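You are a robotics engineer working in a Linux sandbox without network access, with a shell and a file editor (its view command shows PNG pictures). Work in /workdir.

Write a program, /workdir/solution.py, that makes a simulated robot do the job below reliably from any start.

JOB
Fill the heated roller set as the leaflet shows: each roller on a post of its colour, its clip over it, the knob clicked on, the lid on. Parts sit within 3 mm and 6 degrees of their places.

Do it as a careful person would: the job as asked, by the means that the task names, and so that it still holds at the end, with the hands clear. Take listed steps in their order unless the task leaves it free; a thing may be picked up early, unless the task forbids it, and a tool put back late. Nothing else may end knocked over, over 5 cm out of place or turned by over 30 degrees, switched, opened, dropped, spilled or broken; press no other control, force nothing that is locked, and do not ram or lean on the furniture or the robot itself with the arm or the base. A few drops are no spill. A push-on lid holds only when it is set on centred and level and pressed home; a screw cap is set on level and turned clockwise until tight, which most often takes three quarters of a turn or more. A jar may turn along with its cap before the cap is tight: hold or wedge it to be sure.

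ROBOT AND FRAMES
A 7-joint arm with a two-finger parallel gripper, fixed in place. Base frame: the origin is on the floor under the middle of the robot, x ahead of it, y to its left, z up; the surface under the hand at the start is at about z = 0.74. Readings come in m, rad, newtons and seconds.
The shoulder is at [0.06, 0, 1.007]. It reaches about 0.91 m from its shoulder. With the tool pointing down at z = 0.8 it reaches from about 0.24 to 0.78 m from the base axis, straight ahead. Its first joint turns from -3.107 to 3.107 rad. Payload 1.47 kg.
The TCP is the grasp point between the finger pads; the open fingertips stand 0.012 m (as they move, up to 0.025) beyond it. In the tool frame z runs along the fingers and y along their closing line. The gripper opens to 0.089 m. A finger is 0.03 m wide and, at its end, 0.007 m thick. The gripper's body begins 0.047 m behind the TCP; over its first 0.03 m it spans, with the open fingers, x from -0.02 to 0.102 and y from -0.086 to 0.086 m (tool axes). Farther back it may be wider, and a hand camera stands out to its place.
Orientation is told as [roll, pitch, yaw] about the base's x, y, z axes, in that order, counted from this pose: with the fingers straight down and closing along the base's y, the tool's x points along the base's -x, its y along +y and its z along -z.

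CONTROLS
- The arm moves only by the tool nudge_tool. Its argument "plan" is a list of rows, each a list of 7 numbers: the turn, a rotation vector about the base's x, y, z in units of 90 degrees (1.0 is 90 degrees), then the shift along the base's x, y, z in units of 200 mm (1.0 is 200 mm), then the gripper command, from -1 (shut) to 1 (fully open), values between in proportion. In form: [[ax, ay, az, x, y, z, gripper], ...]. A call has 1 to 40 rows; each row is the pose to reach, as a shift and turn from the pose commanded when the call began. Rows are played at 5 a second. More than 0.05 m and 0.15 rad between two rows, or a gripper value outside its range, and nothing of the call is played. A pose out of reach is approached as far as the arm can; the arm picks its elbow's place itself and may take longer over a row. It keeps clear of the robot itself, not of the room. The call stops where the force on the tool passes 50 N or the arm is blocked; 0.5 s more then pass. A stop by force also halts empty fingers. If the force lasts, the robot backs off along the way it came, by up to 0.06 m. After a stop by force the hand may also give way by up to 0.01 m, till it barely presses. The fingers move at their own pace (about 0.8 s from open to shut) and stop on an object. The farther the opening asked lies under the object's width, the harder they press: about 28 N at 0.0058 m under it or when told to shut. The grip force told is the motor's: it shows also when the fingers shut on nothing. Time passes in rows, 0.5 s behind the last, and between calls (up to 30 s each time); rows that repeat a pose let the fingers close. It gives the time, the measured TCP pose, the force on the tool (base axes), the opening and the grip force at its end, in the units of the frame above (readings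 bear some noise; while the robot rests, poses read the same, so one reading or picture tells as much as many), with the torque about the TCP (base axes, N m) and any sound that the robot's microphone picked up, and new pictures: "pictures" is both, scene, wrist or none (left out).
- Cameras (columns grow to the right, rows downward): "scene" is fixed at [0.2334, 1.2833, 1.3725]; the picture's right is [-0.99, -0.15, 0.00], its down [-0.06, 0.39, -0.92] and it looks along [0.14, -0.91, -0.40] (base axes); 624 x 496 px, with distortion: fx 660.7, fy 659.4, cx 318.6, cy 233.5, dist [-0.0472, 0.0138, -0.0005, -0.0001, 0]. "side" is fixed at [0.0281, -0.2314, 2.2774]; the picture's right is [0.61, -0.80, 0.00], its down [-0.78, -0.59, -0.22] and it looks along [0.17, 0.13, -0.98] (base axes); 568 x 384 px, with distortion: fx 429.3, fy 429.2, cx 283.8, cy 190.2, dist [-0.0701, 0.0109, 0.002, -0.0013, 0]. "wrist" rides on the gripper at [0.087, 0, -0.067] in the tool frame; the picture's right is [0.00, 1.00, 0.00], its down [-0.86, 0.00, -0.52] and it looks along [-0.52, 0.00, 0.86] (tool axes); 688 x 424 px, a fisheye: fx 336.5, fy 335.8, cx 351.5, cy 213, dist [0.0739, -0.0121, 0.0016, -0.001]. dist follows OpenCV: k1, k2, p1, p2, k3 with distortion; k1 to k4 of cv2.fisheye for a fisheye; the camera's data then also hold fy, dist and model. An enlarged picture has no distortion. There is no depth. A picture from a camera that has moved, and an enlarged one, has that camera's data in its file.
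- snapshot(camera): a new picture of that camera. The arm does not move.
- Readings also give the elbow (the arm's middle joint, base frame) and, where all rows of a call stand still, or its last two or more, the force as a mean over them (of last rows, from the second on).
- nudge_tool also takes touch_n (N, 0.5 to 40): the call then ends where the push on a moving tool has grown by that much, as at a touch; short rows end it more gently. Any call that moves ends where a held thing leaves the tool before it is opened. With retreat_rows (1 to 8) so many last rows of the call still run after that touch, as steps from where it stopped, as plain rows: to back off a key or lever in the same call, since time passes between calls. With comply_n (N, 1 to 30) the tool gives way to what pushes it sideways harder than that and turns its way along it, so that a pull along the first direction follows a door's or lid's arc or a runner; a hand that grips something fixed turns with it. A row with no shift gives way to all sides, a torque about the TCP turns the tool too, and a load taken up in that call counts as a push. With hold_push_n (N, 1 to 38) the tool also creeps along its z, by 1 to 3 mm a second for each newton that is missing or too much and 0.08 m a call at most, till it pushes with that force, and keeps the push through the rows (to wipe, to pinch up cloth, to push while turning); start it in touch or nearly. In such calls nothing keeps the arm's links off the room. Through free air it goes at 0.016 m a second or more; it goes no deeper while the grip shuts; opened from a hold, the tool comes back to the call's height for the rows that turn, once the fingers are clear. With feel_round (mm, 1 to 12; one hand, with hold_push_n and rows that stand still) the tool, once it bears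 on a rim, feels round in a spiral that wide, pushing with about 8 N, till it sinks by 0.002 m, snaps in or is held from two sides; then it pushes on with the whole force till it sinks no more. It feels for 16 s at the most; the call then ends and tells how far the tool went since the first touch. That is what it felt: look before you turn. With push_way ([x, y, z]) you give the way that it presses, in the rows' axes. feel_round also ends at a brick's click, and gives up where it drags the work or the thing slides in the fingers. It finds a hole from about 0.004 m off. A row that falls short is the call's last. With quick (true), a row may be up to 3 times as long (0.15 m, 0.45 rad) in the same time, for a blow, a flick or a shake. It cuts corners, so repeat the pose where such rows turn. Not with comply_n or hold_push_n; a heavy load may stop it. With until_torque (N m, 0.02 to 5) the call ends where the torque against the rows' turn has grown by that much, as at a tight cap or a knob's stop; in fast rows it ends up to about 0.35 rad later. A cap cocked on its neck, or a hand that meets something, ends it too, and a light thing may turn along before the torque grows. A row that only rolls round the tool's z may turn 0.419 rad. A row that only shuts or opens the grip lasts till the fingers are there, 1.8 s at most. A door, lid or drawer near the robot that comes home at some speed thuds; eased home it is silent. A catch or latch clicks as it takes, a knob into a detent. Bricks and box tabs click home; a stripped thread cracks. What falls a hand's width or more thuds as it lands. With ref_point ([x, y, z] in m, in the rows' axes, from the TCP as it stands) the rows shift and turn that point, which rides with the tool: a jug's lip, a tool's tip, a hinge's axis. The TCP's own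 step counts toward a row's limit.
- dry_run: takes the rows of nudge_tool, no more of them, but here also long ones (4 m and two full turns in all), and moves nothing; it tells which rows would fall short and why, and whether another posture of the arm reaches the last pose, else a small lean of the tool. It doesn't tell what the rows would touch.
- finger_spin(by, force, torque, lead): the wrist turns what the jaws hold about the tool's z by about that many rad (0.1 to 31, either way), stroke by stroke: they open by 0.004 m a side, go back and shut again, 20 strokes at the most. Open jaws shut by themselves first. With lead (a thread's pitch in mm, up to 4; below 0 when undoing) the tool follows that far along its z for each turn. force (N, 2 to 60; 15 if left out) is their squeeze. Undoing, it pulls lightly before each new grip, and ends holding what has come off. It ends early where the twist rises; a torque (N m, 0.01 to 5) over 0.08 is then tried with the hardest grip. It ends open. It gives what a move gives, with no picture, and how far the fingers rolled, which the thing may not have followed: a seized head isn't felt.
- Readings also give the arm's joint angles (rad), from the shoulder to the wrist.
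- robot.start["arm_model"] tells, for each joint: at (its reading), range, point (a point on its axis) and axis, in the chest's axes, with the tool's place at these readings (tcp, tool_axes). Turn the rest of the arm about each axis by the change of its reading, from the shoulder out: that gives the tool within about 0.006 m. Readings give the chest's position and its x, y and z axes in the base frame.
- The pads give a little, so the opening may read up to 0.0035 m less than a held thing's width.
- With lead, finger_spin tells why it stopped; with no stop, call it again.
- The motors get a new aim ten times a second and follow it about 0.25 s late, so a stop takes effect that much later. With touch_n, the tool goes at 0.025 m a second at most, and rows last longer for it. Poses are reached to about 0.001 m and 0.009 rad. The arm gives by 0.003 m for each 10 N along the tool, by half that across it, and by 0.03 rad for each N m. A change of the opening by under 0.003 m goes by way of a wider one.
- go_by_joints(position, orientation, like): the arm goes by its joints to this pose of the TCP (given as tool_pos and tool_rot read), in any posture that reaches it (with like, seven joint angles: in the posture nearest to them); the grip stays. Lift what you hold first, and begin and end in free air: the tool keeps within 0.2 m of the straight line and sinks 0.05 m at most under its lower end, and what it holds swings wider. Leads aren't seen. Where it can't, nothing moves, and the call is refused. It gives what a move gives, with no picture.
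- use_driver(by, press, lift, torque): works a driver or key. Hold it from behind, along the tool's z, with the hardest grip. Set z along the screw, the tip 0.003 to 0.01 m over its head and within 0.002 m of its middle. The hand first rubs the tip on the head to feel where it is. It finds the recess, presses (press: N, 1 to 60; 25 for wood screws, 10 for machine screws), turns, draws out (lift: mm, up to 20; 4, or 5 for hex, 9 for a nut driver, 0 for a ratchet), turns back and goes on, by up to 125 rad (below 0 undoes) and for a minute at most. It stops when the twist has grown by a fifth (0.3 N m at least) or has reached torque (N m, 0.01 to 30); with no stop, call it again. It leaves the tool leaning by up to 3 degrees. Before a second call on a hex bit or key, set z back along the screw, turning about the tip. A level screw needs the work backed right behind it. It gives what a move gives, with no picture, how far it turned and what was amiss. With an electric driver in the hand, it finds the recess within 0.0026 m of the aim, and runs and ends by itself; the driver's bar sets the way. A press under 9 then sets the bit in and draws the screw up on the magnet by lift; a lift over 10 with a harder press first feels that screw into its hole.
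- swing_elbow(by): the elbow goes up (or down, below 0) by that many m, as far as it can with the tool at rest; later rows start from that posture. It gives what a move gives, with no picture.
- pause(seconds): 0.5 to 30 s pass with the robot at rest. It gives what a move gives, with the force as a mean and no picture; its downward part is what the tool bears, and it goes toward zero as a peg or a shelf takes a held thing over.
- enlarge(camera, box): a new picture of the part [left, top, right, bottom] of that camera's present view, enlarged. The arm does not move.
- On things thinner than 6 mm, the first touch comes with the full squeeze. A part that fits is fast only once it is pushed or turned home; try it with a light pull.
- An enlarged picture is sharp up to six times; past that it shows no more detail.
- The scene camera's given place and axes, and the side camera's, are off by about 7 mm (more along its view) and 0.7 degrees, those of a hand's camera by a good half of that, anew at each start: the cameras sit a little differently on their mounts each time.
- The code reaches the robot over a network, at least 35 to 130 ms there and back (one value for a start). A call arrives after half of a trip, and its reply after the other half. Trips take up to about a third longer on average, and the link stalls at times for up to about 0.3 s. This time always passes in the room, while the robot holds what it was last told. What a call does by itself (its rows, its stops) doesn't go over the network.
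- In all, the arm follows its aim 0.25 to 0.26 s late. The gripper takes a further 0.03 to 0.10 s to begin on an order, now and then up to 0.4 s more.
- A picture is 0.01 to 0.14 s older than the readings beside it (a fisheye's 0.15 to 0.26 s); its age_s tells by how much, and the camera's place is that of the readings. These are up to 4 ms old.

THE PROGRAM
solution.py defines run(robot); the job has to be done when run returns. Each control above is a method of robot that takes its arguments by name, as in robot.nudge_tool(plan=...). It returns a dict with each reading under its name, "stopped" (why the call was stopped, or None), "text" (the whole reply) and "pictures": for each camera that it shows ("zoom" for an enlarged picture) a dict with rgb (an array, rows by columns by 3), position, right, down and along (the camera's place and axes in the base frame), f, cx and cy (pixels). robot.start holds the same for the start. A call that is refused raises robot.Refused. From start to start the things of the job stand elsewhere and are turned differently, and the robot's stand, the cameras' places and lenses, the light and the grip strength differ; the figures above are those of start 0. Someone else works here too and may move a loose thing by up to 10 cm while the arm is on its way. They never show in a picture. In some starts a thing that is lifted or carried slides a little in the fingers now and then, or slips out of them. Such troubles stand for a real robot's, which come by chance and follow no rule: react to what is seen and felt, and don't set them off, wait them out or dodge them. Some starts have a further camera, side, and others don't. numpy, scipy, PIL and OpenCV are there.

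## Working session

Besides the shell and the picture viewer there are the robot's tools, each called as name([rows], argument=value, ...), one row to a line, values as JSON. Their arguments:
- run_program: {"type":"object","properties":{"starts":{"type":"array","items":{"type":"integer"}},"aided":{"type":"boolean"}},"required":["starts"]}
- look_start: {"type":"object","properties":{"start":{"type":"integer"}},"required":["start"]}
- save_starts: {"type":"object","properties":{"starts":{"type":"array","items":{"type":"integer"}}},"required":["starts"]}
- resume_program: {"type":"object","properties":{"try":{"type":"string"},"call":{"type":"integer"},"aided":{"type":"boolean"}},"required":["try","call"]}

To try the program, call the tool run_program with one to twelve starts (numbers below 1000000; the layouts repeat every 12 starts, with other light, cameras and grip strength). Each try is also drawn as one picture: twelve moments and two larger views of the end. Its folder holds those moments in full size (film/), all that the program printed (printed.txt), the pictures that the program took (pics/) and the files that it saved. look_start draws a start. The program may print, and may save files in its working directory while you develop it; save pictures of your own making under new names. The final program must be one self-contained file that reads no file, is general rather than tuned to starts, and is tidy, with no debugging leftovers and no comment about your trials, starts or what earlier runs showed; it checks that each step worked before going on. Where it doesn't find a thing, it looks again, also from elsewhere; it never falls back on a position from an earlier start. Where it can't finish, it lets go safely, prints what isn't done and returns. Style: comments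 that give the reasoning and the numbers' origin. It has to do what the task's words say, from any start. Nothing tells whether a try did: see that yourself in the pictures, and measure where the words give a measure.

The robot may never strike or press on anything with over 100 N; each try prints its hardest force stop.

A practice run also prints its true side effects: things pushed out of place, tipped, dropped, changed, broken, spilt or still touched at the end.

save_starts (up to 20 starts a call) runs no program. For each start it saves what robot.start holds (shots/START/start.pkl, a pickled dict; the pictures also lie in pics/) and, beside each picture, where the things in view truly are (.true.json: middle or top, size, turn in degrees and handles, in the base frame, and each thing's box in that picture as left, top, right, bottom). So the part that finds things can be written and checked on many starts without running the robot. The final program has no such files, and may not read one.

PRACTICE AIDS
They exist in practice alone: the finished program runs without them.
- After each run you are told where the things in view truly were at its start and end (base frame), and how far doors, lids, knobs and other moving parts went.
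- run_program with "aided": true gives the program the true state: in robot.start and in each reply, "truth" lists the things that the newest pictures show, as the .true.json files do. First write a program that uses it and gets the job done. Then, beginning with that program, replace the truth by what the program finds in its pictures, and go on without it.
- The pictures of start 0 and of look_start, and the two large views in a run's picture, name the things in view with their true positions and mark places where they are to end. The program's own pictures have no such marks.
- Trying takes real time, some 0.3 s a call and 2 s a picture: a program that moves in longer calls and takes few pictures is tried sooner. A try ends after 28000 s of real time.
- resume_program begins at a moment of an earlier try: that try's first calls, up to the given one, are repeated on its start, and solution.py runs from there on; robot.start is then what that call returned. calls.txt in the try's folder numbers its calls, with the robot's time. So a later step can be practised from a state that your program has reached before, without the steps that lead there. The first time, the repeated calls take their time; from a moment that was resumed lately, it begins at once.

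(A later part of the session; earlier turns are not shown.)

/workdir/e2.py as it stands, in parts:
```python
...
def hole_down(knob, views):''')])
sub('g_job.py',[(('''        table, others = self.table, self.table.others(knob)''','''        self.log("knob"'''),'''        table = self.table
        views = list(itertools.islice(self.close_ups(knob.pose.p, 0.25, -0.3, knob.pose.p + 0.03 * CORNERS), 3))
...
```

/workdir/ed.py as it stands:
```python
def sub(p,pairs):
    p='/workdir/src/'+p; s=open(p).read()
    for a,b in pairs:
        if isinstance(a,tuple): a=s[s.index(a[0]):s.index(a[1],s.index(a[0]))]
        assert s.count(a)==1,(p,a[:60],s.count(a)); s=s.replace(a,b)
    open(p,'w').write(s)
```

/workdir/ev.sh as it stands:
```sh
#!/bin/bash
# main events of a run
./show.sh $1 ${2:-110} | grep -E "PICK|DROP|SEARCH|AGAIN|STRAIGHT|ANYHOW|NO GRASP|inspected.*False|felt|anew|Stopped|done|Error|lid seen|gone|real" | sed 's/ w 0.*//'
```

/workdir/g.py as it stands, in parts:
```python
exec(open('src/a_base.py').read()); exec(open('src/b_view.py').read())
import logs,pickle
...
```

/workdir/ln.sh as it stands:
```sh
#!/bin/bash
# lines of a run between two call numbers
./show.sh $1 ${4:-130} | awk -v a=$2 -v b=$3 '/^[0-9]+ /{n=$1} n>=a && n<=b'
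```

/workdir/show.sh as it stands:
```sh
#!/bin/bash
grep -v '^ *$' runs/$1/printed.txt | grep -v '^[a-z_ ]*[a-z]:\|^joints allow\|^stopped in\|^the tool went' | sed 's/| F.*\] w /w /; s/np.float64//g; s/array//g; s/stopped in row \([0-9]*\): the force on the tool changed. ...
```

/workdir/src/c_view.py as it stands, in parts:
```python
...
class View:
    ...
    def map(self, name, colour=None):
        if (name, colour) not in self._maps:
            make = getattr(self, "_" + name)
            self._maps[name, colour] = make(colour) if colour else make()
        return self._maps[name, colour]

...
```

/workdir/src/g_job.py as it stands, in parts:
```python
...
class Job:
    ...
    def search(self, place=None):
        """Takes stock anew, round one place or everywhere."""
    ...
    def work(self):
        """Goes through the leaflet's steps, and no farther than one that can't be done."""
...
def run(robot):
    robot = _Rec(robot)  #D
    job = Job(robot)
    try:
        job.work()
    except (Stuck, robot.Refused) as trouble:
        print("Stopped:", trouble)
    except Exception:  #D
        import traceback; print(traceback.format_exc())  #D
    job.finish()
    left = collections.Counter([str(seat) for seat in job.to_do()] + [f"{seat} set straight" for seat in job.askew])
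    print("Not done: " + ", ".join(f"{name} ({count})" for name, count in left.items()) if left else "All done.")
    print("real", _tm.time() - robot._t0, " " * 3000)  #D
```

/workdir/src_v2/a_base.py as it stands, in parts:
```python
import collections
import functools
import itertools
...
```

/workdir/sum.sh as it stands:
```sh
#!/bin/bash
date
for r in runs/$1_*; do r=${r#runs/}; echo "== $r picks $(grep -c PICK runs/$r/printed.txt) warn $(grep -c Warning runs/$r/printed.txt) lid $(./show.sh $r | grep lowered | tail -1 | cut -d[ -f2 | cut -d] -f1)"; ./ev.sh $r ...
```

View /workdir/v/a.png

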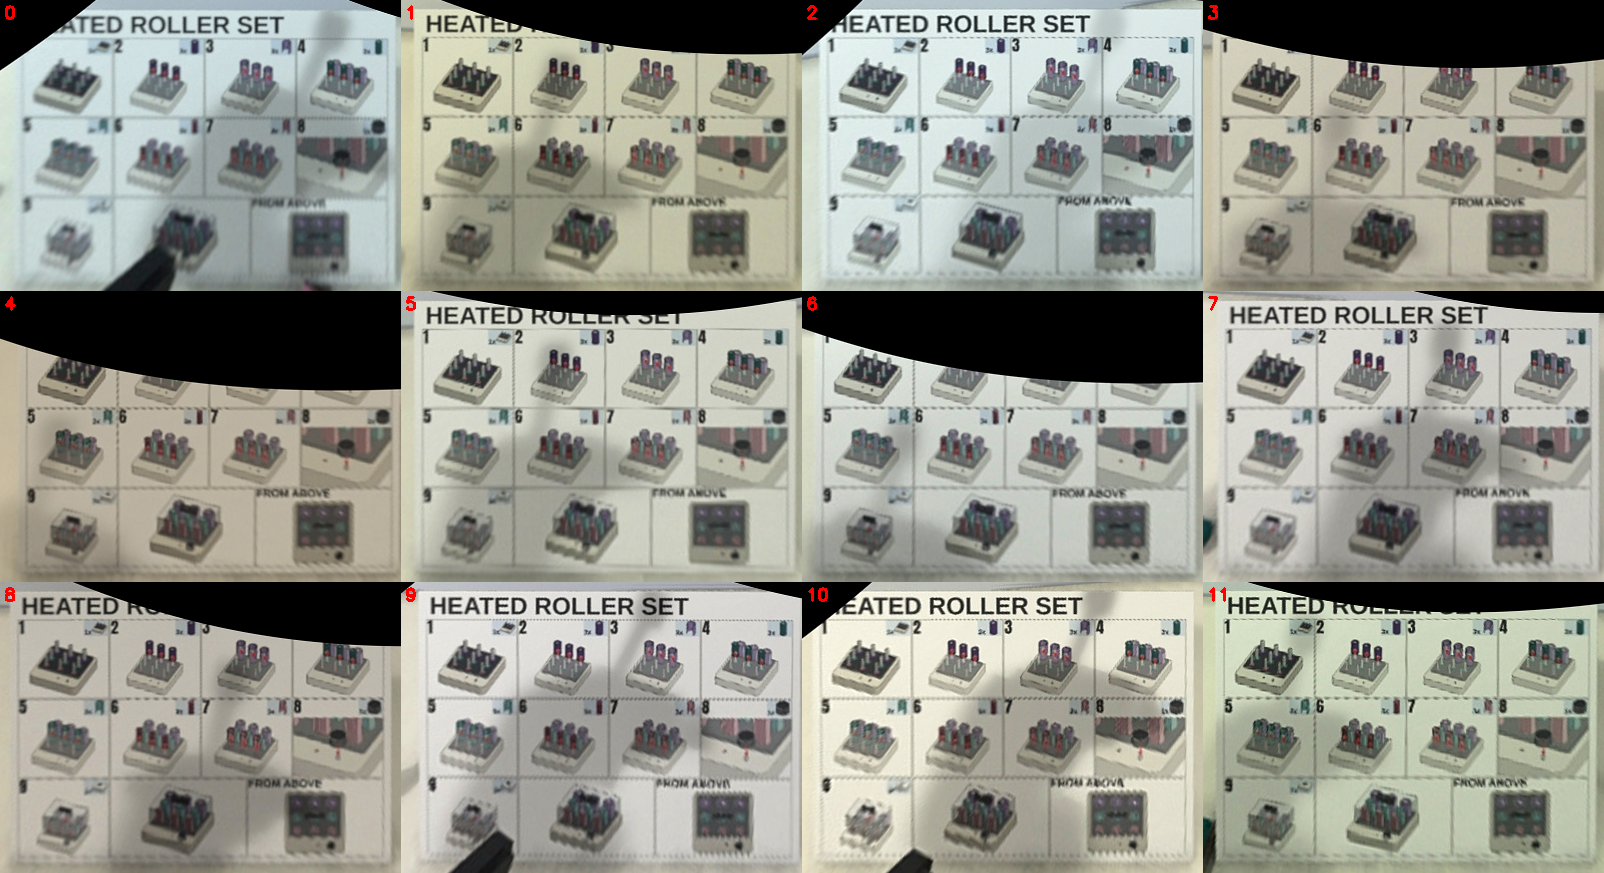

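```bash
cd /workdir && export OMP_NUM_THREADS=1 OPENBLAS_NUM_THREADS=1 && python - <<'E'
from ed import sub
sub('a_base.py',[('import collections\n','''"""Fills the heated roller set in the leaflet's order: the purple rollers and their clips, the teal
ones, the pink ones, the knob, the lid. The clips' gaps face the heater's panel.

Only the hand's camera is used, since it alone gets close enough to measure to a millimetre. It surveys
the table and is calibrated on the heater; things are found by fitting their known shapes to its
pictures. Each part is then looked at from close by, gripped, looked at again in the fingers, lowered
onto its seat by touch, and checked there. A part that slips out or isn't in its place is sought again.

Lengths are in metres and angles in radians, in the robot's base frame, unless said otherwise.
"""

import collections
''')])
sub('g_job.py',[(('''    try:
        job.work()''','''    left = collections'''),'''    for stage in (job.work, job.finish):
        try:
            stage()
        except Exception as trouble:  # whatever it is, the hand must still let go and the outcome be told
            print("Stopped:", trouble)
            import traceback; print(traceback.format_exc() * (not isinstance(trouble, Stuck)))  #D
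''')])
E
./build.sh; tail -16 solution.py
```

```text
    def __init__(s, robot):
        s._r=robot; s.start=robot.start; s.Refused=robot.Refused; s._f=open('log.pkl','wb'); s._n=0; s._t0=_tm.time(); s._save('start',{},robot.start,0)
    def _save(s,name,kw,r,dt):
        d=dict(r); d['pictures']={c:{**{k:v for k,v in p.items() if k!='rgb'},'jpg':cv2.imencode('.jpg',p['rgb'][:,:,::-1],[cv2.IMWRITE_JPEG_QUALITY,95,cv2.IMWRITE_JPEG_SAMPLING_FACTOR,cv2.IMWRITE_JPEG_SAMPLING_FACTOR_444])[1].tobytes()} for c,p in (r.get('pictures') or {}).items()}
        _pk.dump((s._n,name,kw,d,dt),s._f); s._f.flush()
    def note(s,name,obj):
        _pk.dump((s._n,'note',name,obj,0),s._f); s._f.flush()
    def __getattr__(s,name):
        f=getattr(s._r,name)
        def call(**kw):
            t=_tm.time(); s._n+=1
            try: r=f(**kw)
            except s.Refused as e:
                print('   [refused]',s._n,name,e); s._save(name,kw,{'refused':str(e)},_tm.time()-t); raise
            s._save(name,kw,r,_tm.time()-t); return r
        return call
```

run_program(starts=[41,42,43,44,45,47])

```text
start 41: the program ran to its end; ended at 920 s after 584 calls; force stops 0; side effects: none; picture: runs/032_start41/film.png
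truly, at the start (base frame, m): roller heater middle [0.411, 0.283, 0.79], turned -131.0 degrees; small heated roller middle [0.16, 0.517, 0.779], turned 35.0 degrees; small roller clip middle [0.663, -0.105, 0.776], turned 15.0 degrees; small heated roller middle [0.003, 0.465, 0.771], turned -130.0 degrees; small roller clip middle [0.535, 0.214, 0.752], turned 25.0 degrees; small heated roller middle [0.281, 0.622, 0.779], turned -169.0 degrees; small roller clip middle [0.577, 0.019, 0.776], turned 48.0 degrees; medium heated roller middle [0.078, 0.53, 0.779], turned -3.0 degrees; medium roller clip middle [0.699, -0.177, 0.768], turned -98.0 degrees; medium heated roller middle [0.242, 0.377, 0.779], turned -134.0 degrees; medium roller clip middle [0.661, 0.247, 0.776], turned 22.0 degrees; medium heated roller middle [0.159, 0.396, 0.779], turned -33.0 degrees; medium roller clip middle [0.611, 0.09, 0.776], turned 21.0 degrees; large heated roller middle [0.069, 0.388, 0.757], turned -39.0 degrees; large roller clip middle [0.207, 0.767, 0.768], turned 144.0 degrees; large heated roller middle [0.228, 0.496, 0.779], turned 179.0 degrees
truly, at the end (base frame, m): roller heater middle [0.411, 0.283, 0.79], turned -130.0 degrees; small heated roller middle [0.391, 0.301, 0.819], turned 28.0 degrees; small roller clip middle [0.393, 0.299, 0.816], turned -130.0 degrees; small heated roller middle [0.43, 0.347, 0.819], turned 150.0 degrees; small roller clip middle [0.432, 0.345, 0.816], turned 49.0 degrees; small heated roller middle [0.351, 0.256, 0.819], turned 129.0 degrees; small roller clip middle [0.353, 0.254, 0.816], turned -131.0 degrees; medium heated roller middle [0.385, 0.226, 0.819], turned -107.0 degrees; medium roller clip middle [0.427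, 0.271, 0.816], turned -131.0 degrees; medium heated roller middle [0.424, 0.272, 0.819], turned -143.0 degrees; medium roller clip middle [0.467, 0.316, 0.816], turned -130.0 degrees; medium heated roller middle [0.464, 0.318, 0.819], turned -100.0 degrees; medium roller clip middle [0.387, 0.225, 0.816], turned -131.0 degrees; large heated roller middle [0.425, 0.193, 0.819], turned -78.0 degrees; large roller clip middle [0.428, 0.191, 0.816], turned -130.0 degrees; large heated roller middle [0.463, 0.238, 0.819], turned 150.0 degrees

start 42: the program ran to its end; ended at 1050 s after 672 calls; force stops 0; side effects: none; picture: runs/032_start42/film.png
truly, at the start (base frame, m): roller heater middle [0.528, 0.394, 0.79], turned -46.0 degrees; small heated roller middle [0.456, 0.505, 0.77], turned -98.0 degrees; small roller clip middle [0.827, 0.023, 0.776], turned 26.0 degrees; small heated roller middle [0.261, 0.397, 0.779], turned 30.0 degrees; small roller clip middle [0.465, 0.166, 0.768], turned 102.0 degrees; small heated roller middle [0.464, 0.774, 0.771], turned 103.0 degrees; small roller clip middle [0.653, 0.279, 0.768], turned -130.0 degrees; medium heated roller middle [0.44, 0.239, 0.771], turned -122.0 degrees; medium roller clip middle [0.656, -0.011, 0.776], turned 80.0 degrees; medium heated roller middle [0.346, 0.568, 0.779], turned -168.0 degrees; medium roller clip middle [0.598, 0.199, 0.755], turned -40.0 degrees; medium heated roller middle [0.223, 0.806, 0.771], turned -33.0 degrees; medium roller clip middle [0.71, -0.131, 0.755], turned 143.0 degrees; large heated roller middle [0.318, 0.275, 0.771], turned 18.0 degrees; large roller clip middle [0.154, 0.503, 0.776], turned -115.0 degrees; large heated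 roller middle [0.153, 0.705, 0.771], turned 132.0 degrees
truly, at the end (base frame, m): roller heater middle [0.528, 0.395, 0.79], turned -46.0 degrees; small heated roller middle [0.465, 0.418, 0.819], turned -46.0 degrees; small roller clip middle [0.467, 0.419, 0.816], turned -46.0 degrees; small heated roller middle [0.508, 0.375, 0.819], turned -24.0 degrees; small roller clip middle [0.551, 0.334, 0.816], turned -49.0 degrees; small heated roller middle [0.549, 0.332, 0.819], turned 114.0 degrees; small roller clip middle [0.51, 0.378, 0.816], turned -45.0 degrees; medium heated roller middle [0.499, 0.449, 0.819], turned -81.0 degrees; medium roller clip middle [0.541, 0.409, 0.816], turned -48.0 degrees; medium heated roller middle [0.54, 0.407, 0.819], turned -180.0 degrees; medium roller clip middle [0.501, 0.451, 0.816], turned -45.0 degrees; medium heated roller middle [0.582, 0.364, 0.819], turned -67.0 degrees; medium roller clip middle [0.584, 0.367, 0.816], turned -46.0 degrees; large heated roller middle [0.576, 0.442, 0.819], turned 22.0 degrees; large roller clip middle [0.62, 0.401, 0.816], turned -46.0 degrees; large heated roller middle [0.535, 0.485, 0.819], turned 85.0 degrees

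start 43: the program ran to its end; ended at 873 s after 572 calls; force stops 0; side effects: none; picture: runs/032_start43/film.png
truly, at the start (base frame, m): roller heater middle [0.363, 0.266, 0.79], turned -141.0 degrees; small heated roller middle [0.001, 0.662, 0.771], turned 146.0 degrees; small roller clip middle [0.616, 0.032, 0.776], turned 127.0 degrees; small heated roller middle [0.03, 0.518, 0.779], turned -178.0 degrees; small roller clip middle [0.64, -0.143, 0.768], turned -9.0 degrees; small heated roller middle [0.056, 0.411, 0.771], turned 82.0 degrees; small roller clip middle [0.494, 0.371, 0.768], turned -55.0 degrees; medium heated roller middle [0.339, 0.675, 0.771], turned 79.0 degrees; medium roller clip middle [0.566, -0.077, 0.776], turned -97.0 degrees; medium heated roller middle [-0.077, 0.584, 0.771], turned -35.0 degrees; medium roller clip middle [0.475, -0.028, 0.768], turned -118.0 degrees; medium heated roller middle [0.123, 0.47, 0.779], turned -36.0 degrees; medium roller clip middle [0.595, 0.326, 0.755], turned -56.0 degrees; large heated roller middle [0.398, 0.478, 0.771], turned 124.0 degrees; large roller clip middle [0.247, 0.783, 0.768], turned 114.0 degrees; large heated roller middle [0.165, 0.311, 0.771], turned 155.0 degrees
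truly, at the end (base frame, m): roller heater middle [0.363, 0.266, 0.79], turned -141.0 degrees; small heated roller middle [0.391, 0.326, 0.819], turned 52.0 degrees; small roller clip middle [0.348, 0.286, 0.816], turned -141.0 degrees; small heated roller middle [0.299, 0.25, 0.819], turned 156.0 degrees; small roller clip middle [0.3, 0.248, 0.816], turned -141.0 degrees; small heated roller middle [0.345, 0.288, 0.819], turned 76.0 degrees; small roller clip middle [0.392, 0.325, 0.816], turned -141.0 degrees; medium heated roller middle [0.326, 0.215, 0.819], turned -8.0 degrees; medium roller clip middle [0.327, 0.212, 0.816], turned -140.0 degrees; medium heated roller middle [0.42, 0.29, 0.819], turned -70.0 degrees; medium roller clip middle [0.375, 0.252, 0.816], turned -141.0 degrees; medium heated roller middle [0.373, 0.253, 0.819], turned -51.0 degrees; medium roller clip middle [0.421, 0.287, 0.816], turned 39.0 degrees; large heated roller middle [0.452, 0.252, 0.819], turned 87.0 degrees; large roller clip middle [0.455, 0.25, 0.816], turned -140.0 degrees; large heated roller middle [0.406, 0.214, 0.819], turned 126.0 degrees

start 44: the program ran to its end; ended at 885 s after 560 calls; force stops 0; side effects: none; picture: runs/032_start44/film.png
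truly, at the start (base frame, m): roller heater middle [0.451, 0.359, 0.79], turned 59.0 degrees; small heated roller middle [0.153, 0.46, 0.779], turned 49.0 degrees; small roller clip middle [0.517, 0.119, 0.776], turned 113.0 degrees; small heated roller middle [0.184, 0.529, 0.779], turned 21.0 degrees; small roller clip middle [0.74, -0.052, 0.768], turned -151.0 degrees; small heated roller middle [0.166, 0.65, 0.779], turned -141.0 degrees; small roller clip middle [0.38, 0.206, 0.768], turned -162.0 degrees; medium heated roller middle [0.127, 0.745, 0.771], turned 130.0 degrees; medium roller clip middle [0.305, 0.264, 0.768], turned -179.0 degrees; medium heated roller middle [0.241, 0.603, 0.779], turned 139.0 degrees; medium roller clip middle [0.459, 0.062, 0.768], turned -118.0 degrees; medium heated roller middle [0.121, 0.494, 0.779], turned -133.0 degrees; medium roller clip middle [0.575, 0.005, 0.776], turned -149.0 degrees; large heated roller middle [0.055, 0.738, 0.771], turned -128.0 degrees; large roller clip middle [0.432, 0.53, 0.757], turned -127.0 degrees; large heated roller middle [0.023, 0.674, 0.771], turned -103.0 degrees
truly, at the end (base frame, m): roller heater middle [0.451, 0.359, 0.79], turned 59.0 degrees; small heated roller middle [0.506, 0.395, 0.819], turned 24.0 degrees; small roller clip middle [0.472, 0.347, 0.816], turned 60.0 degrees; small heated roller middle [0.475, 0.345, 0.819], turned -20.0 degrees; small roller clip middle [0.504, 0.397, 0.816], turned 59.0 degrees; small heated roller middle [0.445, 0.294, 0.819], turned -169.0 degrees; small roller clip middle [0.443, 0.295, 0.816], turned 59.0 degrees; medium heated roller middle [0.406, 0.317, 0.819], turned 24.0 degrees; medium roller clip middle [0.403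, 0.318, 0.816], turned 59.0 degrees; medium heated roller middle [0.468, 0.419, 0.819], turned 124.0 degrees; medium roller clip middle [0.436, 0.37, 0.816], turned 58.0 degrees; medium heated roller middle [0.437, 0.368, 0.819], turned -169.0 degrees; medium roller clip middle [0.467, 0.421, 0.816], turned 59.0 degrees; large heated roller middle [0.363, 0.343, 0.819], turned 144.0 degrees; large roller clip middle [0.36, 0.345, 0.816], turned -121.0 degrees; large heated roller middle [0.423, 0.445, 0.819], turned -152.0 degrees

start 45: the program ran to its end; ended at 971 s after 609 calls; force stops 0; side effects: none; picture: runs/032_start45/film.png
truly, at the start (base frame, m): roller heater middle [0.414, -0.155, 0.79], turned -93.0 degrees; small heated roller middle [0.423, 0.265, 0.779], turned 79.0 degrees; small roller clip middle [0.474, -0.677, 0.768], turned 30.0 degrees; small heated roller middle [0.263, 0.05, 0.771], turned 103.0 degrees; small roller clip middle [0.382, -0.437, 0.776], turned 108.0 degrees; small heated roller middle [0.33, -0.012, 0.771], turned -75.0 degrees; small roller clip middle [0.3, -0.653, 0.768], turned -50.0 degrees; medium heated roller middle [0.606, -0.12, 0.771], turned -99.0 degrees; medium roller clip middle [0.481, -0.346, 0.776], turned -125.0 degrees; medium heated roller middle [0.449, 0.347, 0.771], turned 27.0 degrees; medium roller clip middle [0.456, -0.507, 0.776], turned -11.0 degrees; medium heated roller middle [0.724, 0.199, 0.771], turned 144.0 degrees; medium roller clip middle [0.44, -0.433, 0.776], turned 54.0 degrees; large heated roller middle [0.425, 0.072, 0.779], turned 91.0 degrees; large roller clip middle [0.275, 0.207, 0.757], turned 0.0 degrees; large heated roller middle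 [0.486, 0.283, 0.779], turned 8.0 degrees
truly, at the end (base frame, m): roller heater middle [0.414, -0.155, 0.79], turned -93.0 degrees; small heated roller middle [0.389, -0.093, 0.819], turned 50.0 degrees; small roller clip middle [0.392, -0.094, 0.816], turned -93.0 degrees; small heated roller middle [0.383, -0.213, 0.819], turned -32.0 degrees; small roller clip middle [0.389, -0.154, 0.816], turned -93.0 degrees; small heated roller middle [0.386, -0.154, 0.819], turned -109.0 degrees; small roller clip middle [0.385, -0.214, 0.816], turned -93.0 degrees; medium heated roller middle [0.431, -0.156, 0.819], turned -140.0 degrees; medium roller clip middle [0.434, -0.157, 0.816], turned -93.0 degrees; medium heated roller middle [0.427, -0.215, 0.819], turned -74.0 degrees; medium roller clip middle [0.438, -0.096, 0.816], turned -93.0 degrees; medium heated roller middle [0.434, -0.095, 0.819], turned -178.0 degrees; medium roller clip middle [0.429, -0.215, 0.816], turned -89.0 degrees; large heated roller middle [0.482, -0.158, 0.819], turned 42.0 degrees; large roller clip middle [0.489, -0.099, 0.816], turned 87.0 degrees; large heated roller middle [0.479, -0.218, 0.819], turned -74.0 degrees

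start 47: the program ran to its end; ended at 1059 s after 681 calls; force stops 0; side effects: none; picture: runs/032_start47/film.png
truly, at the start (base frame, m): roller heater middle [0.476, 0.266, 0.79], turned -46.0 degrees; small heated roller middle [0.359, 0.51, 0.779], turned 49.0 degrees; small roller clip middle [0.488, -0.052, 0.752], turned 125.0 degrees; small heated roller middle [0.308, 0.305, 0.771], turned -82.0 degrees; small roller clip middle [0.428, 0.106, 0.768], turned 24.0 degrees; small heated roller middle [0.144, 0.404, 0.779], turned 137.0 degrees; small roller clip middle [0.404, 0.038, 0.768], turned 129.0 degrees; medium heated roller middle [0.165, 0.291, 0.771], turned 64.0 degrees; medium roller clip middle [0.813, -0.086, 0.755], turned -144.0 degrees; medium heated roller middle [0.128, 0.613, 0.771], turned 19.0 degrees; medium roller clip middle [0.661, -0.015, 0.776], turned -143.0 degrees; medium heated roller middle [0.437, 0.56, 0.755], turned -47.0 degrees; medium roller clip middle [0.684, 0.254, 0.768], turned 62.0 degrees; large heated roller middle [0.026, 0.414, 0.771], turned 121.0 degrees; large roller clip middle [0.374, 0.445, 0.776], turned 146.0 degrees; large heated roller middle [0.317, 0.617, 0.779], turned -166.0 degrees
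truly, at the end (base frame, m): roller heater middle [0.476, 0.266, 0.79], turned -46.0 degrees; small heated roller middle [0.496, 0.203, 0.819], turned 0.0 degrees; small roller clip middle [0.415, 0.291, 0.816], turned -46.0 degrees; small heated roller middle [0.455, 0.246, 0.819], turned -86.0 degrees; small roller clip middle [0.498, 0.206, 0.816], turned -46.0 degrees; small heated roller middle [0.414, 0.29, 0.819], turned 127.0 degrees; small roller clip middle [0.457, 0.247, 0.816], turned -47.0 degrees; medium heated roller middle [0.488, 0.278, 0.819], turned 64.0 degrees; medium roller clip middle [0.448, 0.323, 0.816], turned 133.0 degrees; medium heated roller middle [0.446, 0.321, 0.819], turned -57.0 degrees; medium roller clip middle [0.532, 0.236, 0.816], turned 133.0 degrees; medium heated roller middle [0.53, 0.234, 0.819], turned -144.0 degrees; medium roller clip middle [0.49, 0.28, 0.816], turned -47.0 degrees; large heated roller middle [0.566, 0.269, 0.819], turned 91.0 degrees; large roller clip middle [0.567, 0.271, 0.816], turned -46.0 degrees; large heated roller middle [0.524, 0.313, 0.819], turned 164.0 degrees
```

```bash
cd /workdir && ./sum.sh 032 | grep -v "felt\|anew"
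```

```text
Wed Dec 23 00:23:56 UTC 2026
== 032_start41 picks 20 warn 0 lid  0.4 -0.1  0.2
310 528.9 STRAIGHTEN 1.7444931979722291
428 727.3 STRAIGHTEN 1.0380677426044829
All done.
== 032_start42 picks 22 warn 0 lid  0.   0.8 -0.5
195 334.6 STRAIGHTEN 2.5355447651784218
295 492.6 STRAIGHTEN 0.9824827951715116
309 512.6 STRAIGHTEN 1.6479063291335077
370 614.1 STRAIGHTEN 1.7485049180521497
490 807.9 STRAIGHTEN 1.0847963653857573
504 827.7 STRAIGHTEN 1.0440656038750142
All done.
== 032_start43 picks 20 warn 0 lid -1.2  0.5 -0.3
All done.
== 032_start44 picks 21 warn 0 lid 1.  0.7 0.3
All done.
== 032_start45 picks 21 warn 0 lid  0.8 -0.6  0.4
484 806.9 STRAIGHTEN 1.732771193086758
510 835.0 STRAIGHTEN 1.0326513378160644
All done.
== 032_start47 picks 25 warn 0 lid -0.5 -1.  -0. 
151 256.2 DROPPED [0.373 0.448 0.932] 
152 257.4 SEARCH [0.3734 0.4477 0.9322]
170 281.8 SEARCH [0.30228558 0.73490309 0.76916951]
273 454.1 DROPPED [0.445 0.32  0.944] thud
282 466.7 inspected teal roller -0.06 False
289 480.1 inspected teal roller 0.06 False
289 480.1 SEARCH [0.4454 0.3202 0.9445]
375 617.1 DROPPED [0.656 0.019 0.937] thudthud
376 618.3 SEARCH [0.6562 0.0192 0.9367]
All done.
```

```bash
cd /workdir && ./ln.sh 032_start45 476 560 70 | grep -E "ring|STRAI|inspected" | paste -sd' ' | sed 's/ w 0\.[0-9]*//g; s/   ring/\nring/g' | cut -c1-130; ./ln.sh 032_start42 280 325 70 | grep -E "ring|STRAI|inspected|in hand|lowered" | paste -sd' ' | sed 's/ w 0\.[0-9]*//g; s/   ring/\nring/g'| cut -c1-150;  ./ln.sh 032_start42 475 520 70 | grep -E "ring|STRAI|inspected|in hand|lowered" | paste -sd' ' | sed 's/ w 0\.[0-9]*//g; s/   ring/\nring/g'| cut -c1-150
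```

```text
476 800.7 inspected teal clip -0.06 True  
ring [-1.6  2.7  0.3  0.9  1.2] 0.5 100 480 803.8 inspected teal clip 0.0 True  
ring [-2.   1.2  0.3 -1.   2.6] 0.7 100 484 806.9 inspected teal clip 0.06 True  484 806.9 STRAIGHTEN 1.732771193086758  
ring [-3.2  2.8  0.2 -0.5 -1.1] 3.7 99 498 825.5 inspected teal clip 0.06 True  
ring [-1.9  2.2  0.3  0.4  1.4] 0.4 100 502 828.9 inspected pink clip -0.06 True  
ring [-2.   2.5  0.3  0.5  1.7] -0.1 99 506 832.0 inspected pink clip 0.0 True  
ring [-2.   1.8  0.3 -0.5  2.6] 0.5 99 510 835.0 inspected pink clip 0.06 True  510 835.0 STRAIGHTEN 1.0326513378160644  
ring [-2.8  3.2  0.3  0.1  0.4] 0.0 99 524 855.0 inspected pink clip 0.06 True  
ring [-1.1  2.3  0.2  1.5  1. ] 0.0 99 557 910.0 inspected purple clip -0.06 True  
ring [-1.4  2.1  0.2  0.3  1.1] -0.1 99
286 478.2 in hand [0.4 0.8 0.2] [ 0.  -0.2  0.9] 0.86  287 483.2 lowered [0.6 1.1 0.5]   
ring [-1.8  1.3  0.3  0.1  2.7] 0.3 99 295 492.6 inspected teal clip 0.0 True  295 492.6 STRAIGHTEN 0.9824827951715116  
ring [-3.6  1.6  0.3 -1.7 -0.4] 4.6 99 309 512.6 inspected teal clip 0.0 True  309 512.6 STRAIGHTEN 1.6479063291335077  
ring [-3.6  1.6  0.3 -1.8  0.1] -1.6 99 323 531.6 inspected teal clip 0.0 True 
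481 793.1 in hand [ 0.2  0.7 -0.1] [ 0.  -0.3  0.4] 0.87  482 798.8 lowered [1.  0.1 0.8]  TOUCH 
ring [-1.8  2.1  0.3  0.5  2.5] 0.1 98 490 807.9 inspected pink clip 0.06 True  490 807.9 STRAIGHTEN 1.0847963653857573  
ring [-2.4  3.6  0.3  0.6 -0.7] -4.6 99 504 827.7 inspected pink clip 0.06 True  504 827.7 STRAIGHTEN 1.0440656038750142  
ring [-3.1  2.   0.3 -1.2  0.3] -2.5 99 518 846.7 inspected pink clip 0.06 True 
```

```bash
cd /workdir && python - <<'E'
import glob,re,numpy as np
A=[];B=[];F=[]
for d in sorted(glob.glob('runs/02[67]_*')+glob.glob('runs/03[12]_*')):
    st=None; last={}
    for l in open(d+'/printed.txt'):
        if 'STRAIGHTEN' in l: st='s'
        if 'lowered' in l: st='p'
        m=re.match(r'\s+ring \[(.*)\] (\S+) (\S+)',l)
        if m: v=list(map(float,m[1].split()))[3:]+[float(m[2])]
        m=re.search(r'inspected (\w+ clip \S+) True',l)
        if m:
            last[m[1]]=v
            if st: (A if st=='s' else B).append(v)
            st=None
    F+=last.values()
np.set_printoptions(precision=2,suppress=True,linewidth=160)
for n,X in(('placed',B),('straightened',A),('final',F)):
    X=np.array(X); print(n,len(X),'mean',X.mean(0),'sd',X.std(0),'max',np.abs(X).max(0),'r',np.percentile(np.hypot(X[:,0],X[:,1]),[50,90,100]))
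print(np.array(A).T)
E
```

```text
placed 228 mean [0.23 0.15 0.09] sd [0.85 0.97 1.37] max [ 1.9  2.7 15. ] r [1.23 1.83 2.7 ]
straightened 19 mean [-0.39 -0.01 -0.15] sd [0.83 0.62 2.26] max [1.8 1.2 4.6] r [0.94 1.76 1.97]
final 198 mean [ 0.19  0.09 -0.1 ] sd [0.88 0.85 0.81] max [1.9 2.2 3.9] r [1.2  1.73 2.2 ]
[[-0.5  0.6 -0.4 -1.7  0.6 -0.9  0.2  0.1 -1.1 -0.2 -0.5 -0.3 -1.7 -1.8  1.2  0.6 -1.2 -0.5  0.1]
 [-0.8 -0.4 -0.4  1.   1.2  0.5 -0.5 -0.  -0.4 -0.3 -0.1  0.7 -0.4  0.1  0.8 -0.7  0.3 -1.1  0.4]
 [ 3.9  0.4 -0.2 -2.9  0.2  0.  -2.2 -0.  -1.9 -0.1 -0.2 -0.1  4.6 -1.6  0.7 -4.6 -2.5  3.7  0. ]]
```

run_program(starts=[48,49,50,51,52,53])

```text
start 48: the program ran to its end; ended at 1018 s after 663 calls; force stops 0; side effects: none; picture: runs/033_start48/film.png
truly, at the start (base frame, m): roller heater middle [0.393, -0.057, 0.79], turned 65.0 degrees; small heated roller middle [0.314, 0.38, 0.779], turned -59.0 degrees; small roller clip middle [0.251, -0.304, 0.768], turned 120.0 degrees; small heated roller middle [0.413, 0.221, 0.779], turned -169.0 degrees; small roller clip middle [0.368, -0.4, 0.776], turned -19.0 degrees; small heated roller middle [0.306, 0.184, 0.779], turned 97.0 degrees; small roller clip middle [0.647, -0.186, 0.752], turned -30.0 degrees; medium heated roller middle [0.71, 0.309, 0.771], turned -179.0 degrees; medium roller clip middle [0.447, -0.399, 0.776], turned -48.0 degrees; medium heated roller middle [0.274, 0.079, 0.754], turned -35.0 degrees; medium roller clip middle [0.458, -0.594, 0.768], turned -84.0 degrees; medium heated roller middle [0.482, 0.237, 0.779], turned 17.0 degrees; medium roller clip middle [0.347, -0.53, 0.768], turned -176.0 degrees; large heated roller middle [0.613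, 0.28, 0.779], turned 70.0 degrees; large roller clip middle [0.458, 0.475, 0.768], turned -28.0 degrees; large heated roller middle [0.541, 0.451, 0.757], turned 179.0 degrees
truly, at the end (base frame, m): roller heater middle [0.391, -0.056, 0.79], turned 66.0 degrees; small heated roller middle [0.392, -0.122, 0.819], turned -141.0 degrees; small roller clip middle [0.391, -0.121, 0.816], turned 66.0 degrees; small heated roller middle [0.416, -0.067, 0.819], turned 103.0 degrees; small roller clip middle [0.415, -0.065, 0.816], turned 65.0 degrees; small heated roller middle [0.441, -0.012, 0.819], turned 27.0 degrees; small roller clip middle [0.439, -0.012, 0.816], turned -115.0 degrees; medium heated roller middle [0.4, 0.006, 0.819], turned -128.0 degrees; medium roller clip middle [0.372, -0.048, 0.816], turned 66.0 degrees; medium heated roller middle [0.351, -0.103, 0.819], turned 77.0 degrees; medium roller clip middle [0.348, -0.101, 0.816], turned 65.0 degrees; medium heated roller middle [0.375, -0.049, 0.819], turned 3.0 degrees; medium roller clip middle [0.398, 0.007, 0.816], turned 66.0 degrees; large heated roller middle [0.329, -0.028, 0.819], turned -11.0 degrees; large roller clip middle [0.301, -0.081, 0.816], turned 66.0 degrees; large heated roller middle [0.304, -0.083, 0.819], turned 28.0 degrees

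start 49: the program ran to its end; ended at 1022 s after 615 calls; force stops 0; side effects: none; picture: runs/033_start49/film.png
truly, at the start (base frame, m): roller heater middle [0.432, 0.305, 0.79], turned -38.0 degrees; small heated roller middle [0.106, 0.636, 0.771], turned 128.0 degrees; small roller clip middle [0.615, 0.002, 0.776], turned 124.0 degrees; small heated roller middle [0.11, 0.454, 0.779], turned 24.0 degrees; small roller clip middle [0.549, 0.218, 0.752], turned 49.0 degrees; small heated roller middle [0.075, 0.39, 0.771], turned -108.0 degrees; small roller clip middle [0.457, -0.01, 0.768], turned 142.0 degrees; medium heated roller middle [0.229, 0.494, 0.779], turned 129.0 degrees; medium roller clip middle [0.808, -0.029, 0.755], turned -153.0 degrees; medium heated roller middle [-0.022, 0.559, 0.771], turned 84.0 degrees; medium roller clip middle [0.396, 0.078, 0.768], turned 142.0 degrees; medium heated roller middle [0.096, 0.694, 0.771], turned -66.0 degrees; medium roller clip middle [0.686, -0.139, 0.755], turned -83.0 degrees; large heated roller middle [0.345, 0.553, 0.779], turned 42.0 degrees; large roller clip middle [0.227, 0.26, 0.757], turned -132.0 degrees; large heated roller middle [0.244, 0.648, 0.779], turned 174.0 degrees
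truly, at the end (base frame, m): roller heater middle [0.433, 0.304, 0.79], turned -39.0 degrees; small heated roller middle [0.462, 0.245, 0.819], turned 37.0 degrees; small roller clip middle [0.37, 0.321, 0.816], turned -38.0 degrees; small heated roller middle [0.415, 0.282, 0.819], turned -50.0 degrees; small roller clip middle [0.464, 0.247, 0.816], turned 142.0 degrees; small heated roller middle [0.368, 0.319, 0.819], turned 172.0 degrees; small roller clip middle [0.415, 0.283, 0.816], turned -39.0 degrees; medium heated roller middle [0.443, 0.318, 0.819], turned 45.0 degrees; medium roller clip middle [0.399, 0.358, 0.816], turned 141.0 degrees; medium heated roller middle [0.397, 0.355, 0.819], turned -9.0 degrees; medium roller clip middle [0.445, 0.321, 0.816], turned -38.0 degrees; medium heated roller middle [0.491, 0.28, 0.819], turned -135.0 degrees; medium roller clip middle [0.493, 0.282, 0.816], turned 141.0 degrees; large heated roller middle [0.475, 0.358, 0.819], turned 51.0 degrees; large roller clip middle [0.432, 0.397, 0.816], turned 141.0 degrees; large heated roller middle [0.522, 0.319, 0.819], turned 122.0 degrees

start 50: the program ran to its end; ended at 906 s after 582 calls; force stops 0; side effects: none; picture: runs/033_start50/film.png
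truly, at the start (base frame, m): roller heater middle [0.493, -0.049, 0.79], turned -91.0 degrees; small heated roller middle [0.282, 0.228, 0.771], turned -74.0 degrees; small roller clip middle [0.268, -0.335, 0.768], turned -25.0 degrees; small heated roller middle [0.265, 0.016, 0.771], turned 20.0 degrees; small roller clip middle [0.33, -0.444, 0.776], turned -152.0 degrees; small heated roller middle [0.488, 0.445, 0.771], turned -153.0 degrees; small roller clip middle [0.485, -0.56, 0.752], turned 173.0 degrees; medium heated roller middle [0.665, 0.303, 0.754], turned -86.0 degrees; medium roller clip middle [0.303, -0.095, 0.768], turned 56.0 degrees; medium heated roller middle [0.668, 0.235, 0.771], turned -40.0 degrees; medium roller clip middle [0.273, -0.428, 0.768], turned 89.0 degrees; medium heated roller middle [0.587, 0.08, 0.772], turned 141.0 degrees; medium roller clip middle [0.572, -0.233, 0.776], turned -113.0 degrees; large heated roller middle [0.721, 0.309, 0.771], turned 12.0 degrees; large roller clip middle [0.422, 0.084, 0.772], turned 154.0 degrees; large heated roller middle [0.305, 0.445, 0.771], turned -93.0 degrees
truly, at the end (base frame, m): roller heater middle [0.493, -0.049, 0.79], turned -91.0 degrees; small heated roller middle [0.465, -0.049, 0.819], turned -128.0 degrees; small roller clip middle [0.466, -0.109, 0.816], turned -91.0 degrees; small heated roller middle [0.464, -0.109, 0.819], turned 136.0 degrees; small roller clip middle [0.467, -0.05, 0.816], turned -91.0 degrees; small heated roller middle [0.467, 0.011, 0.819], turned -153.0 degrees; small roller clip middle [0.469, 0.011, 0.816], turned 89.0 degrees; medium heated roller middle [0.509, -0.11, 0.819], turned 10.0 degrees; medium roller clip middle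 [0.512, -0.111, 0.816], turned -91.0 degrees; medium heated roller middle [0.51, -0.05, 0.819], turned -38.0 degrees; medium roller clip middle [0.514, -0.05, 0.816], turned -92.0 degrees; medium heated roller middle [0.511, 0.01, 0.819], turned -136.0 degrees; medium roller clip middle [0.515, 0.01, 0.816], turned -92.0 degrees; large heated roller middle [0.56, -0.111, 0.819], turned -79.0 degrees; large roller clip middle [0.564, -0.112, 0.816], turned -91.0 degrees; large heated roller middle [0.562, 0.009, 0.819], turned -108.0 degrees

start 51: the program ran to its end; ended at 894 s after 581 calls; force stops 0; side effects: none; picture: runs/033_start51/film.png
truly, at the start (base frame, m): roller heater middle [0.523, 0.347, 0.79], turned 36.0 degrees; small heated roller middle [0.285, 0.644, 0.779], turned -136.0 degrees; small roller clip middle [0.368, 0.215, 0.768], turned -64.0 degrees; small heated roller middle [0.284, 0.259, 0.771], turned -40.0 degrees; small roller clip middle [0.729, -0.075, 0.776], turned -163.0 degrees; small heated roller middle [0.179, 0.757, 0.771], turned 121.0 degrees; small roller clip middle [0.787, -0.085, 0.752], turned -144.0 degrees; medium heated roller middle [0.187, 0.424, 0.779], turned 41.0 degrees; medium roller clip middle [0.622, 0.026, 0.776], turned 149.0 degrees; medium heated roller middle [0.369, 0.706, 0.754], turned -46.0 degrees; medium roller clip middle [0.309, 0.307, 0.768], turned 88.0 degrees; medium heated roller middle [0.033, 0.619, 0.771], turned 175.0 degrees; medium roller clip middle [0.492, 0.158, 0.768], turned 162.0 degrees; large heated roller middle [0.307, 0.414, 0.779], turned 47.0 degrees; large roller clip middle [0.414, 0.629, 0.768], turned -163.0 degrees; large heated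 roller middle [0.132, 0.532, 0.779], turned 175.0 degrees
truly, at the end (base frame, m): roller heater middle [0.523, 0.347, 0.79], turned 36.0 degrees; small heated roller middle [0.588, 0.36, 0.819], turned -154.0 degrees; small roller clip middle [0.539, 0.326, 0.816], turned 37.0 degrees; small heated roller middle [0.54, 0.325, 0.819], turned -53.0 degrees; small roller clip middle [0.49, 0.291, 0.816], turned 36.0 degrees; small heated roller middle [0.492, 0.289, 0.819], turned 125.0 degrees; small roller clip middle [0.587, 0.362, 0.816], turned -143.0 degrees; medium heated roller middle [0.513, 0.361, 0.819], turned 29.0 degrees; medium roller clip middle [0.464, 0.328, 0.816], turned 36.0 degrees; medium heated roller middle [0.561, 0.397, 0.819], turned -159.0 degrees; medium roller clip middle [0.512, 0.363, 0.816], turned 37.0 degrees; medium heated roller middle [0.465, 0.325, 0.819], turned 167.0 degrees; medium roller clip middle [0.56, 0.4, 0.816], turned 36.0 degrees; large heated roller middle [0.483, 0.402, 0.819], turned 42.0 degrees; large roller clip middle [0.433, 0.369, 0.816], turned 36.0 degrees; large heated roller middle [0.434, 0.367, 0.819], turned 127.0 degrees

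start 52: the program ran to its end; ended at 1160 s after 745 calls; force stops 0; side effects: none; picture: runs/033_start52/film.png
truly, at the start (base frame, m): roller heater middle [0.521, 0.313, 0.79], turned 42.0 degrees; small heated roller middle [0.389, 0.216, 0.771], turned 132.0 degrees; small roller clip middle [0.91, -0.062, 0.768], turned -117.0 degrees; small heated roller middle [0.211, 0.659, 0.771], turned -110.0 degrees; small roller clip middle [0.827, -0.148, 0.768], turned -63.0 degrees; small heated roller middle [0.267, 0.37, 0.779], turned 164.0 degrees; small roller clip middle [0.619, 0.152, 0.776], turned 150.0 degrees; medium heated roller middle [0.107, 0.583, 0.771], turned 72.0 degrees; medium roller clip middle [0.717, 0.175, 0.776], turned -103.0 degrees; medium heated roller middle [0.548, 0.508, 0.771], turned -145.0 degrees; medium roller clip middle [0.477, 0.143, 0.768], turned 62.0 degrees; medium heated roller middle [0.196, 0.598, 0.779], turned -146.0 degrees; medium roller clip middle [0.67, 0.108, 0.776], turned -164.0 degrees; large heated roller middle [0.276, 0.523, 0.779], turned -72.0 degrees; large roller clip middle [0.476, 0.675, 0.768], turned -106.0 degrees; large heated roller middle [0.368, 0.643, 0.779], turned -78.0 degrees
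truly, at the end (base frame, m): roller heater middle [0.521, 0.313, 0.79], turned 42.0 degrees; small heated roller middle [0.54, 0.292, 0.819], turned 150.0 degrees; small roller clip middle [0.494, 0.255, 0.816], turned 42.0 degrees; small heated roller middle [0.585, 0.333, 0.819], turned -34.0 degrees; small roller clip middle [0.584, 0.334, 0.816], turned 42.0 degrees; small heated roller middle [0.495, 0.253, 0.819], turned 119.0 degrees; small roller clip middle [0.539, 0.294, 0.816], turned 42.0 degrees; medium heated roller middle [0.555, 0.366, 0.819], turned 58.0 degrees; medium roller clip middle [0.553, 0.368, 0.816], turned 42.0 degrees; medium heated roller middle [0.465, 0.286, 0.819], turned -119.0 degrees; medium roller clip middle [0.464, 0.289, 0.816], turned 41.0 degrees; medium heated roller middle [0.51, 0.326, 0.819], turned -157.0 degrees; medium roller clip middle [0.508, 0.329, 0.816], turned 42.0 degrees; large heated roller middle [0.476, 0.364, 0.819], turned -121.0 degrees; large roller clip middle [0.519, 0.407, 0.816], turned -138.0 degrees; large heated roller middle [0.431, 0.324, 0.819], turned -144.0 degrees

start 53: the program ran to its end; ended at 1019 s after 679 calls; force stops 0; side effects: none; picture: runs/033_start53/film.png
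truly, at the start (base frame, m): roller heater middle [0.411, 0.283, 0.79], turned -131.0 degrees; small heated roller middle [0.16, 0.517, 0.779], turned 35.0 degrees; small roller clip middle [0.663, -0.105, 0.776], turned 15.0 degrees; small heated roller middle [0.003, 0.465, 0.771], turned -130.0 degrees; small roller clip middle [0.535, 0.214, 0.752], turned 25.0 degrees; small heated roller middle [0.281, 0.622, 0.779], turned -169.0 degrees; small roller clip middle [0.577, 0.019, 0.776], turned 48.0 degrees; medium heated roller middle [0.078, 0.53, 0.779], turned -3.0 degrees; medium roller clip middle [0.699, -0.177, 0.768], turned -98.0 degrees; medium heated roller middle [0.242, 0.377, 0.779], turned -134.0 degrees; medium roller clip middle [0.661, 0.247, 0.776], turned 22.0 degrees; medium heated roller middle [0.159, 0.396, 0.779], turned -33.0 degrees; medium roller clip middle [0.611, 0.09, 0.776], turned 21.0 degrees; large heated roller middle [0.069, 0.388, 0.757], turned -39.0 degrees; large roller clip middle [0.207, 0.767, 0.768], turned 144.0 degrees; large heated roller middle [0.228, 0.496, 0.779], turned 179.0 degrees
truly, at the end (base frame, m): roller heater middle [0.411, 0.283, 0.79], turned -130.0 degrees; small heated roller middle [0.39, 0.302, 0.819], turned 2.0 degrees; small roller clip middle [0.392, 0.301, 0.816], turned -131.0 degrees; small heated roller middle [0.429, 0.346, 0.819], turned -144.0 degrees; small roller clip middle [0.431, 0.345, 0.816], turned 47.0 degrees; small heated roller middle [0.351, 0.256, 0.819], turned -172.0 degrees; small roller clip middle [0.353, 0.255, 0.816], turned -131.0 degrees; medium heated roller middle [0.386, 0.227, 0.819], turned -19.0 degrees; medium roller clip middle [0.428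, 0.27, 0.816], turned -131.0 degrees; medium heated roller middle [0.425, 0.272, 0.819], turned -179.0 degrees; medium roller clip middle [0.467, 0.316, 0.816], turned -130.0 degrees; medium heated roller middle [0.464, 0.318, 0.819], turned -52.0 degrees; medium roller clip middle [0.388, 0.225, 0.816], turned -131.0 degrees; large heated roller middle [0.425, 0.193, 0.819], turned -79.0 degrees; large roller clip middle [0.505, 0.283, 0.816], turned 49.0 degrees; large heated roller middle [0.463, 0.239, 0.819], turned 150.0 degrees
```

```bash
cd /workdir && ./sum.sh 033 | grep -v "felt\|anew\|STRAI"
```

```text
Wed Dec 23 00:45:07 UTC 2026
== 033_start48 picks 22 warn 0 lid -0.9  1.8  0.3
151 269.4 SEARCH [0.37241063 0.49853235 0.77154364]
281 472.1 SEARCH [ 0.44712947 -0.39982719  0.77738127]
All done.
== 033_start49 picks 24 warn 0 lid 0.3 1.5 0.6
316 572.6 DROPPED [0.246 0.424 0.861] 
318 576.0 SEARCH [0.2455 0.4243 0.8606]
All done.
== 033_start50 picks 22 warn 0 lid  0.  -0.9  0.7
All done.
== 033_start51 picks 23 warn 0 lid  0.2 -0.7 -0.7
All done.
== 033_start52 picks 27 warn 0 lid -0.5 -0.1 -0.5
193 336.1 DROPPED [0.417 0.48  0.936] thud
194 337.6 SEARCH [0.4173 0.4802 0.9359]
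424 711.8 DROPPED [0.584 0.334 0.948] thudthud
433 724.0 inspected pink roller 0.06 False
433 724.0 SEARCH [0.584  0.3335 0.9477]
452 748.1 inspected pink roller 0.06 False
452 748.1 SEARCH None
503 821.1 DROPPED [0.419 0.673 0.917] thudthud
504 822.3 SEARCH [0.4186 0.6729 0.9166]
All done.
== 033_start53 picks 26 warn 0 lid 0.7 0.4 0.2
103 176.7 SEARCH [0.06841499 0.38589275 0.75948336]
200 323.0 DROPPED [0.508 0.286 0.939] thud
217 345.0 inspected purple clip -0.06 False
217 345.0 SEARCH [0.5079 0.2858 0.9387]
230 357.9 NO GRASP purple clip
270 439.7 SEARCH [0.51590825 0.09127923 0.76788827]
All done.
```

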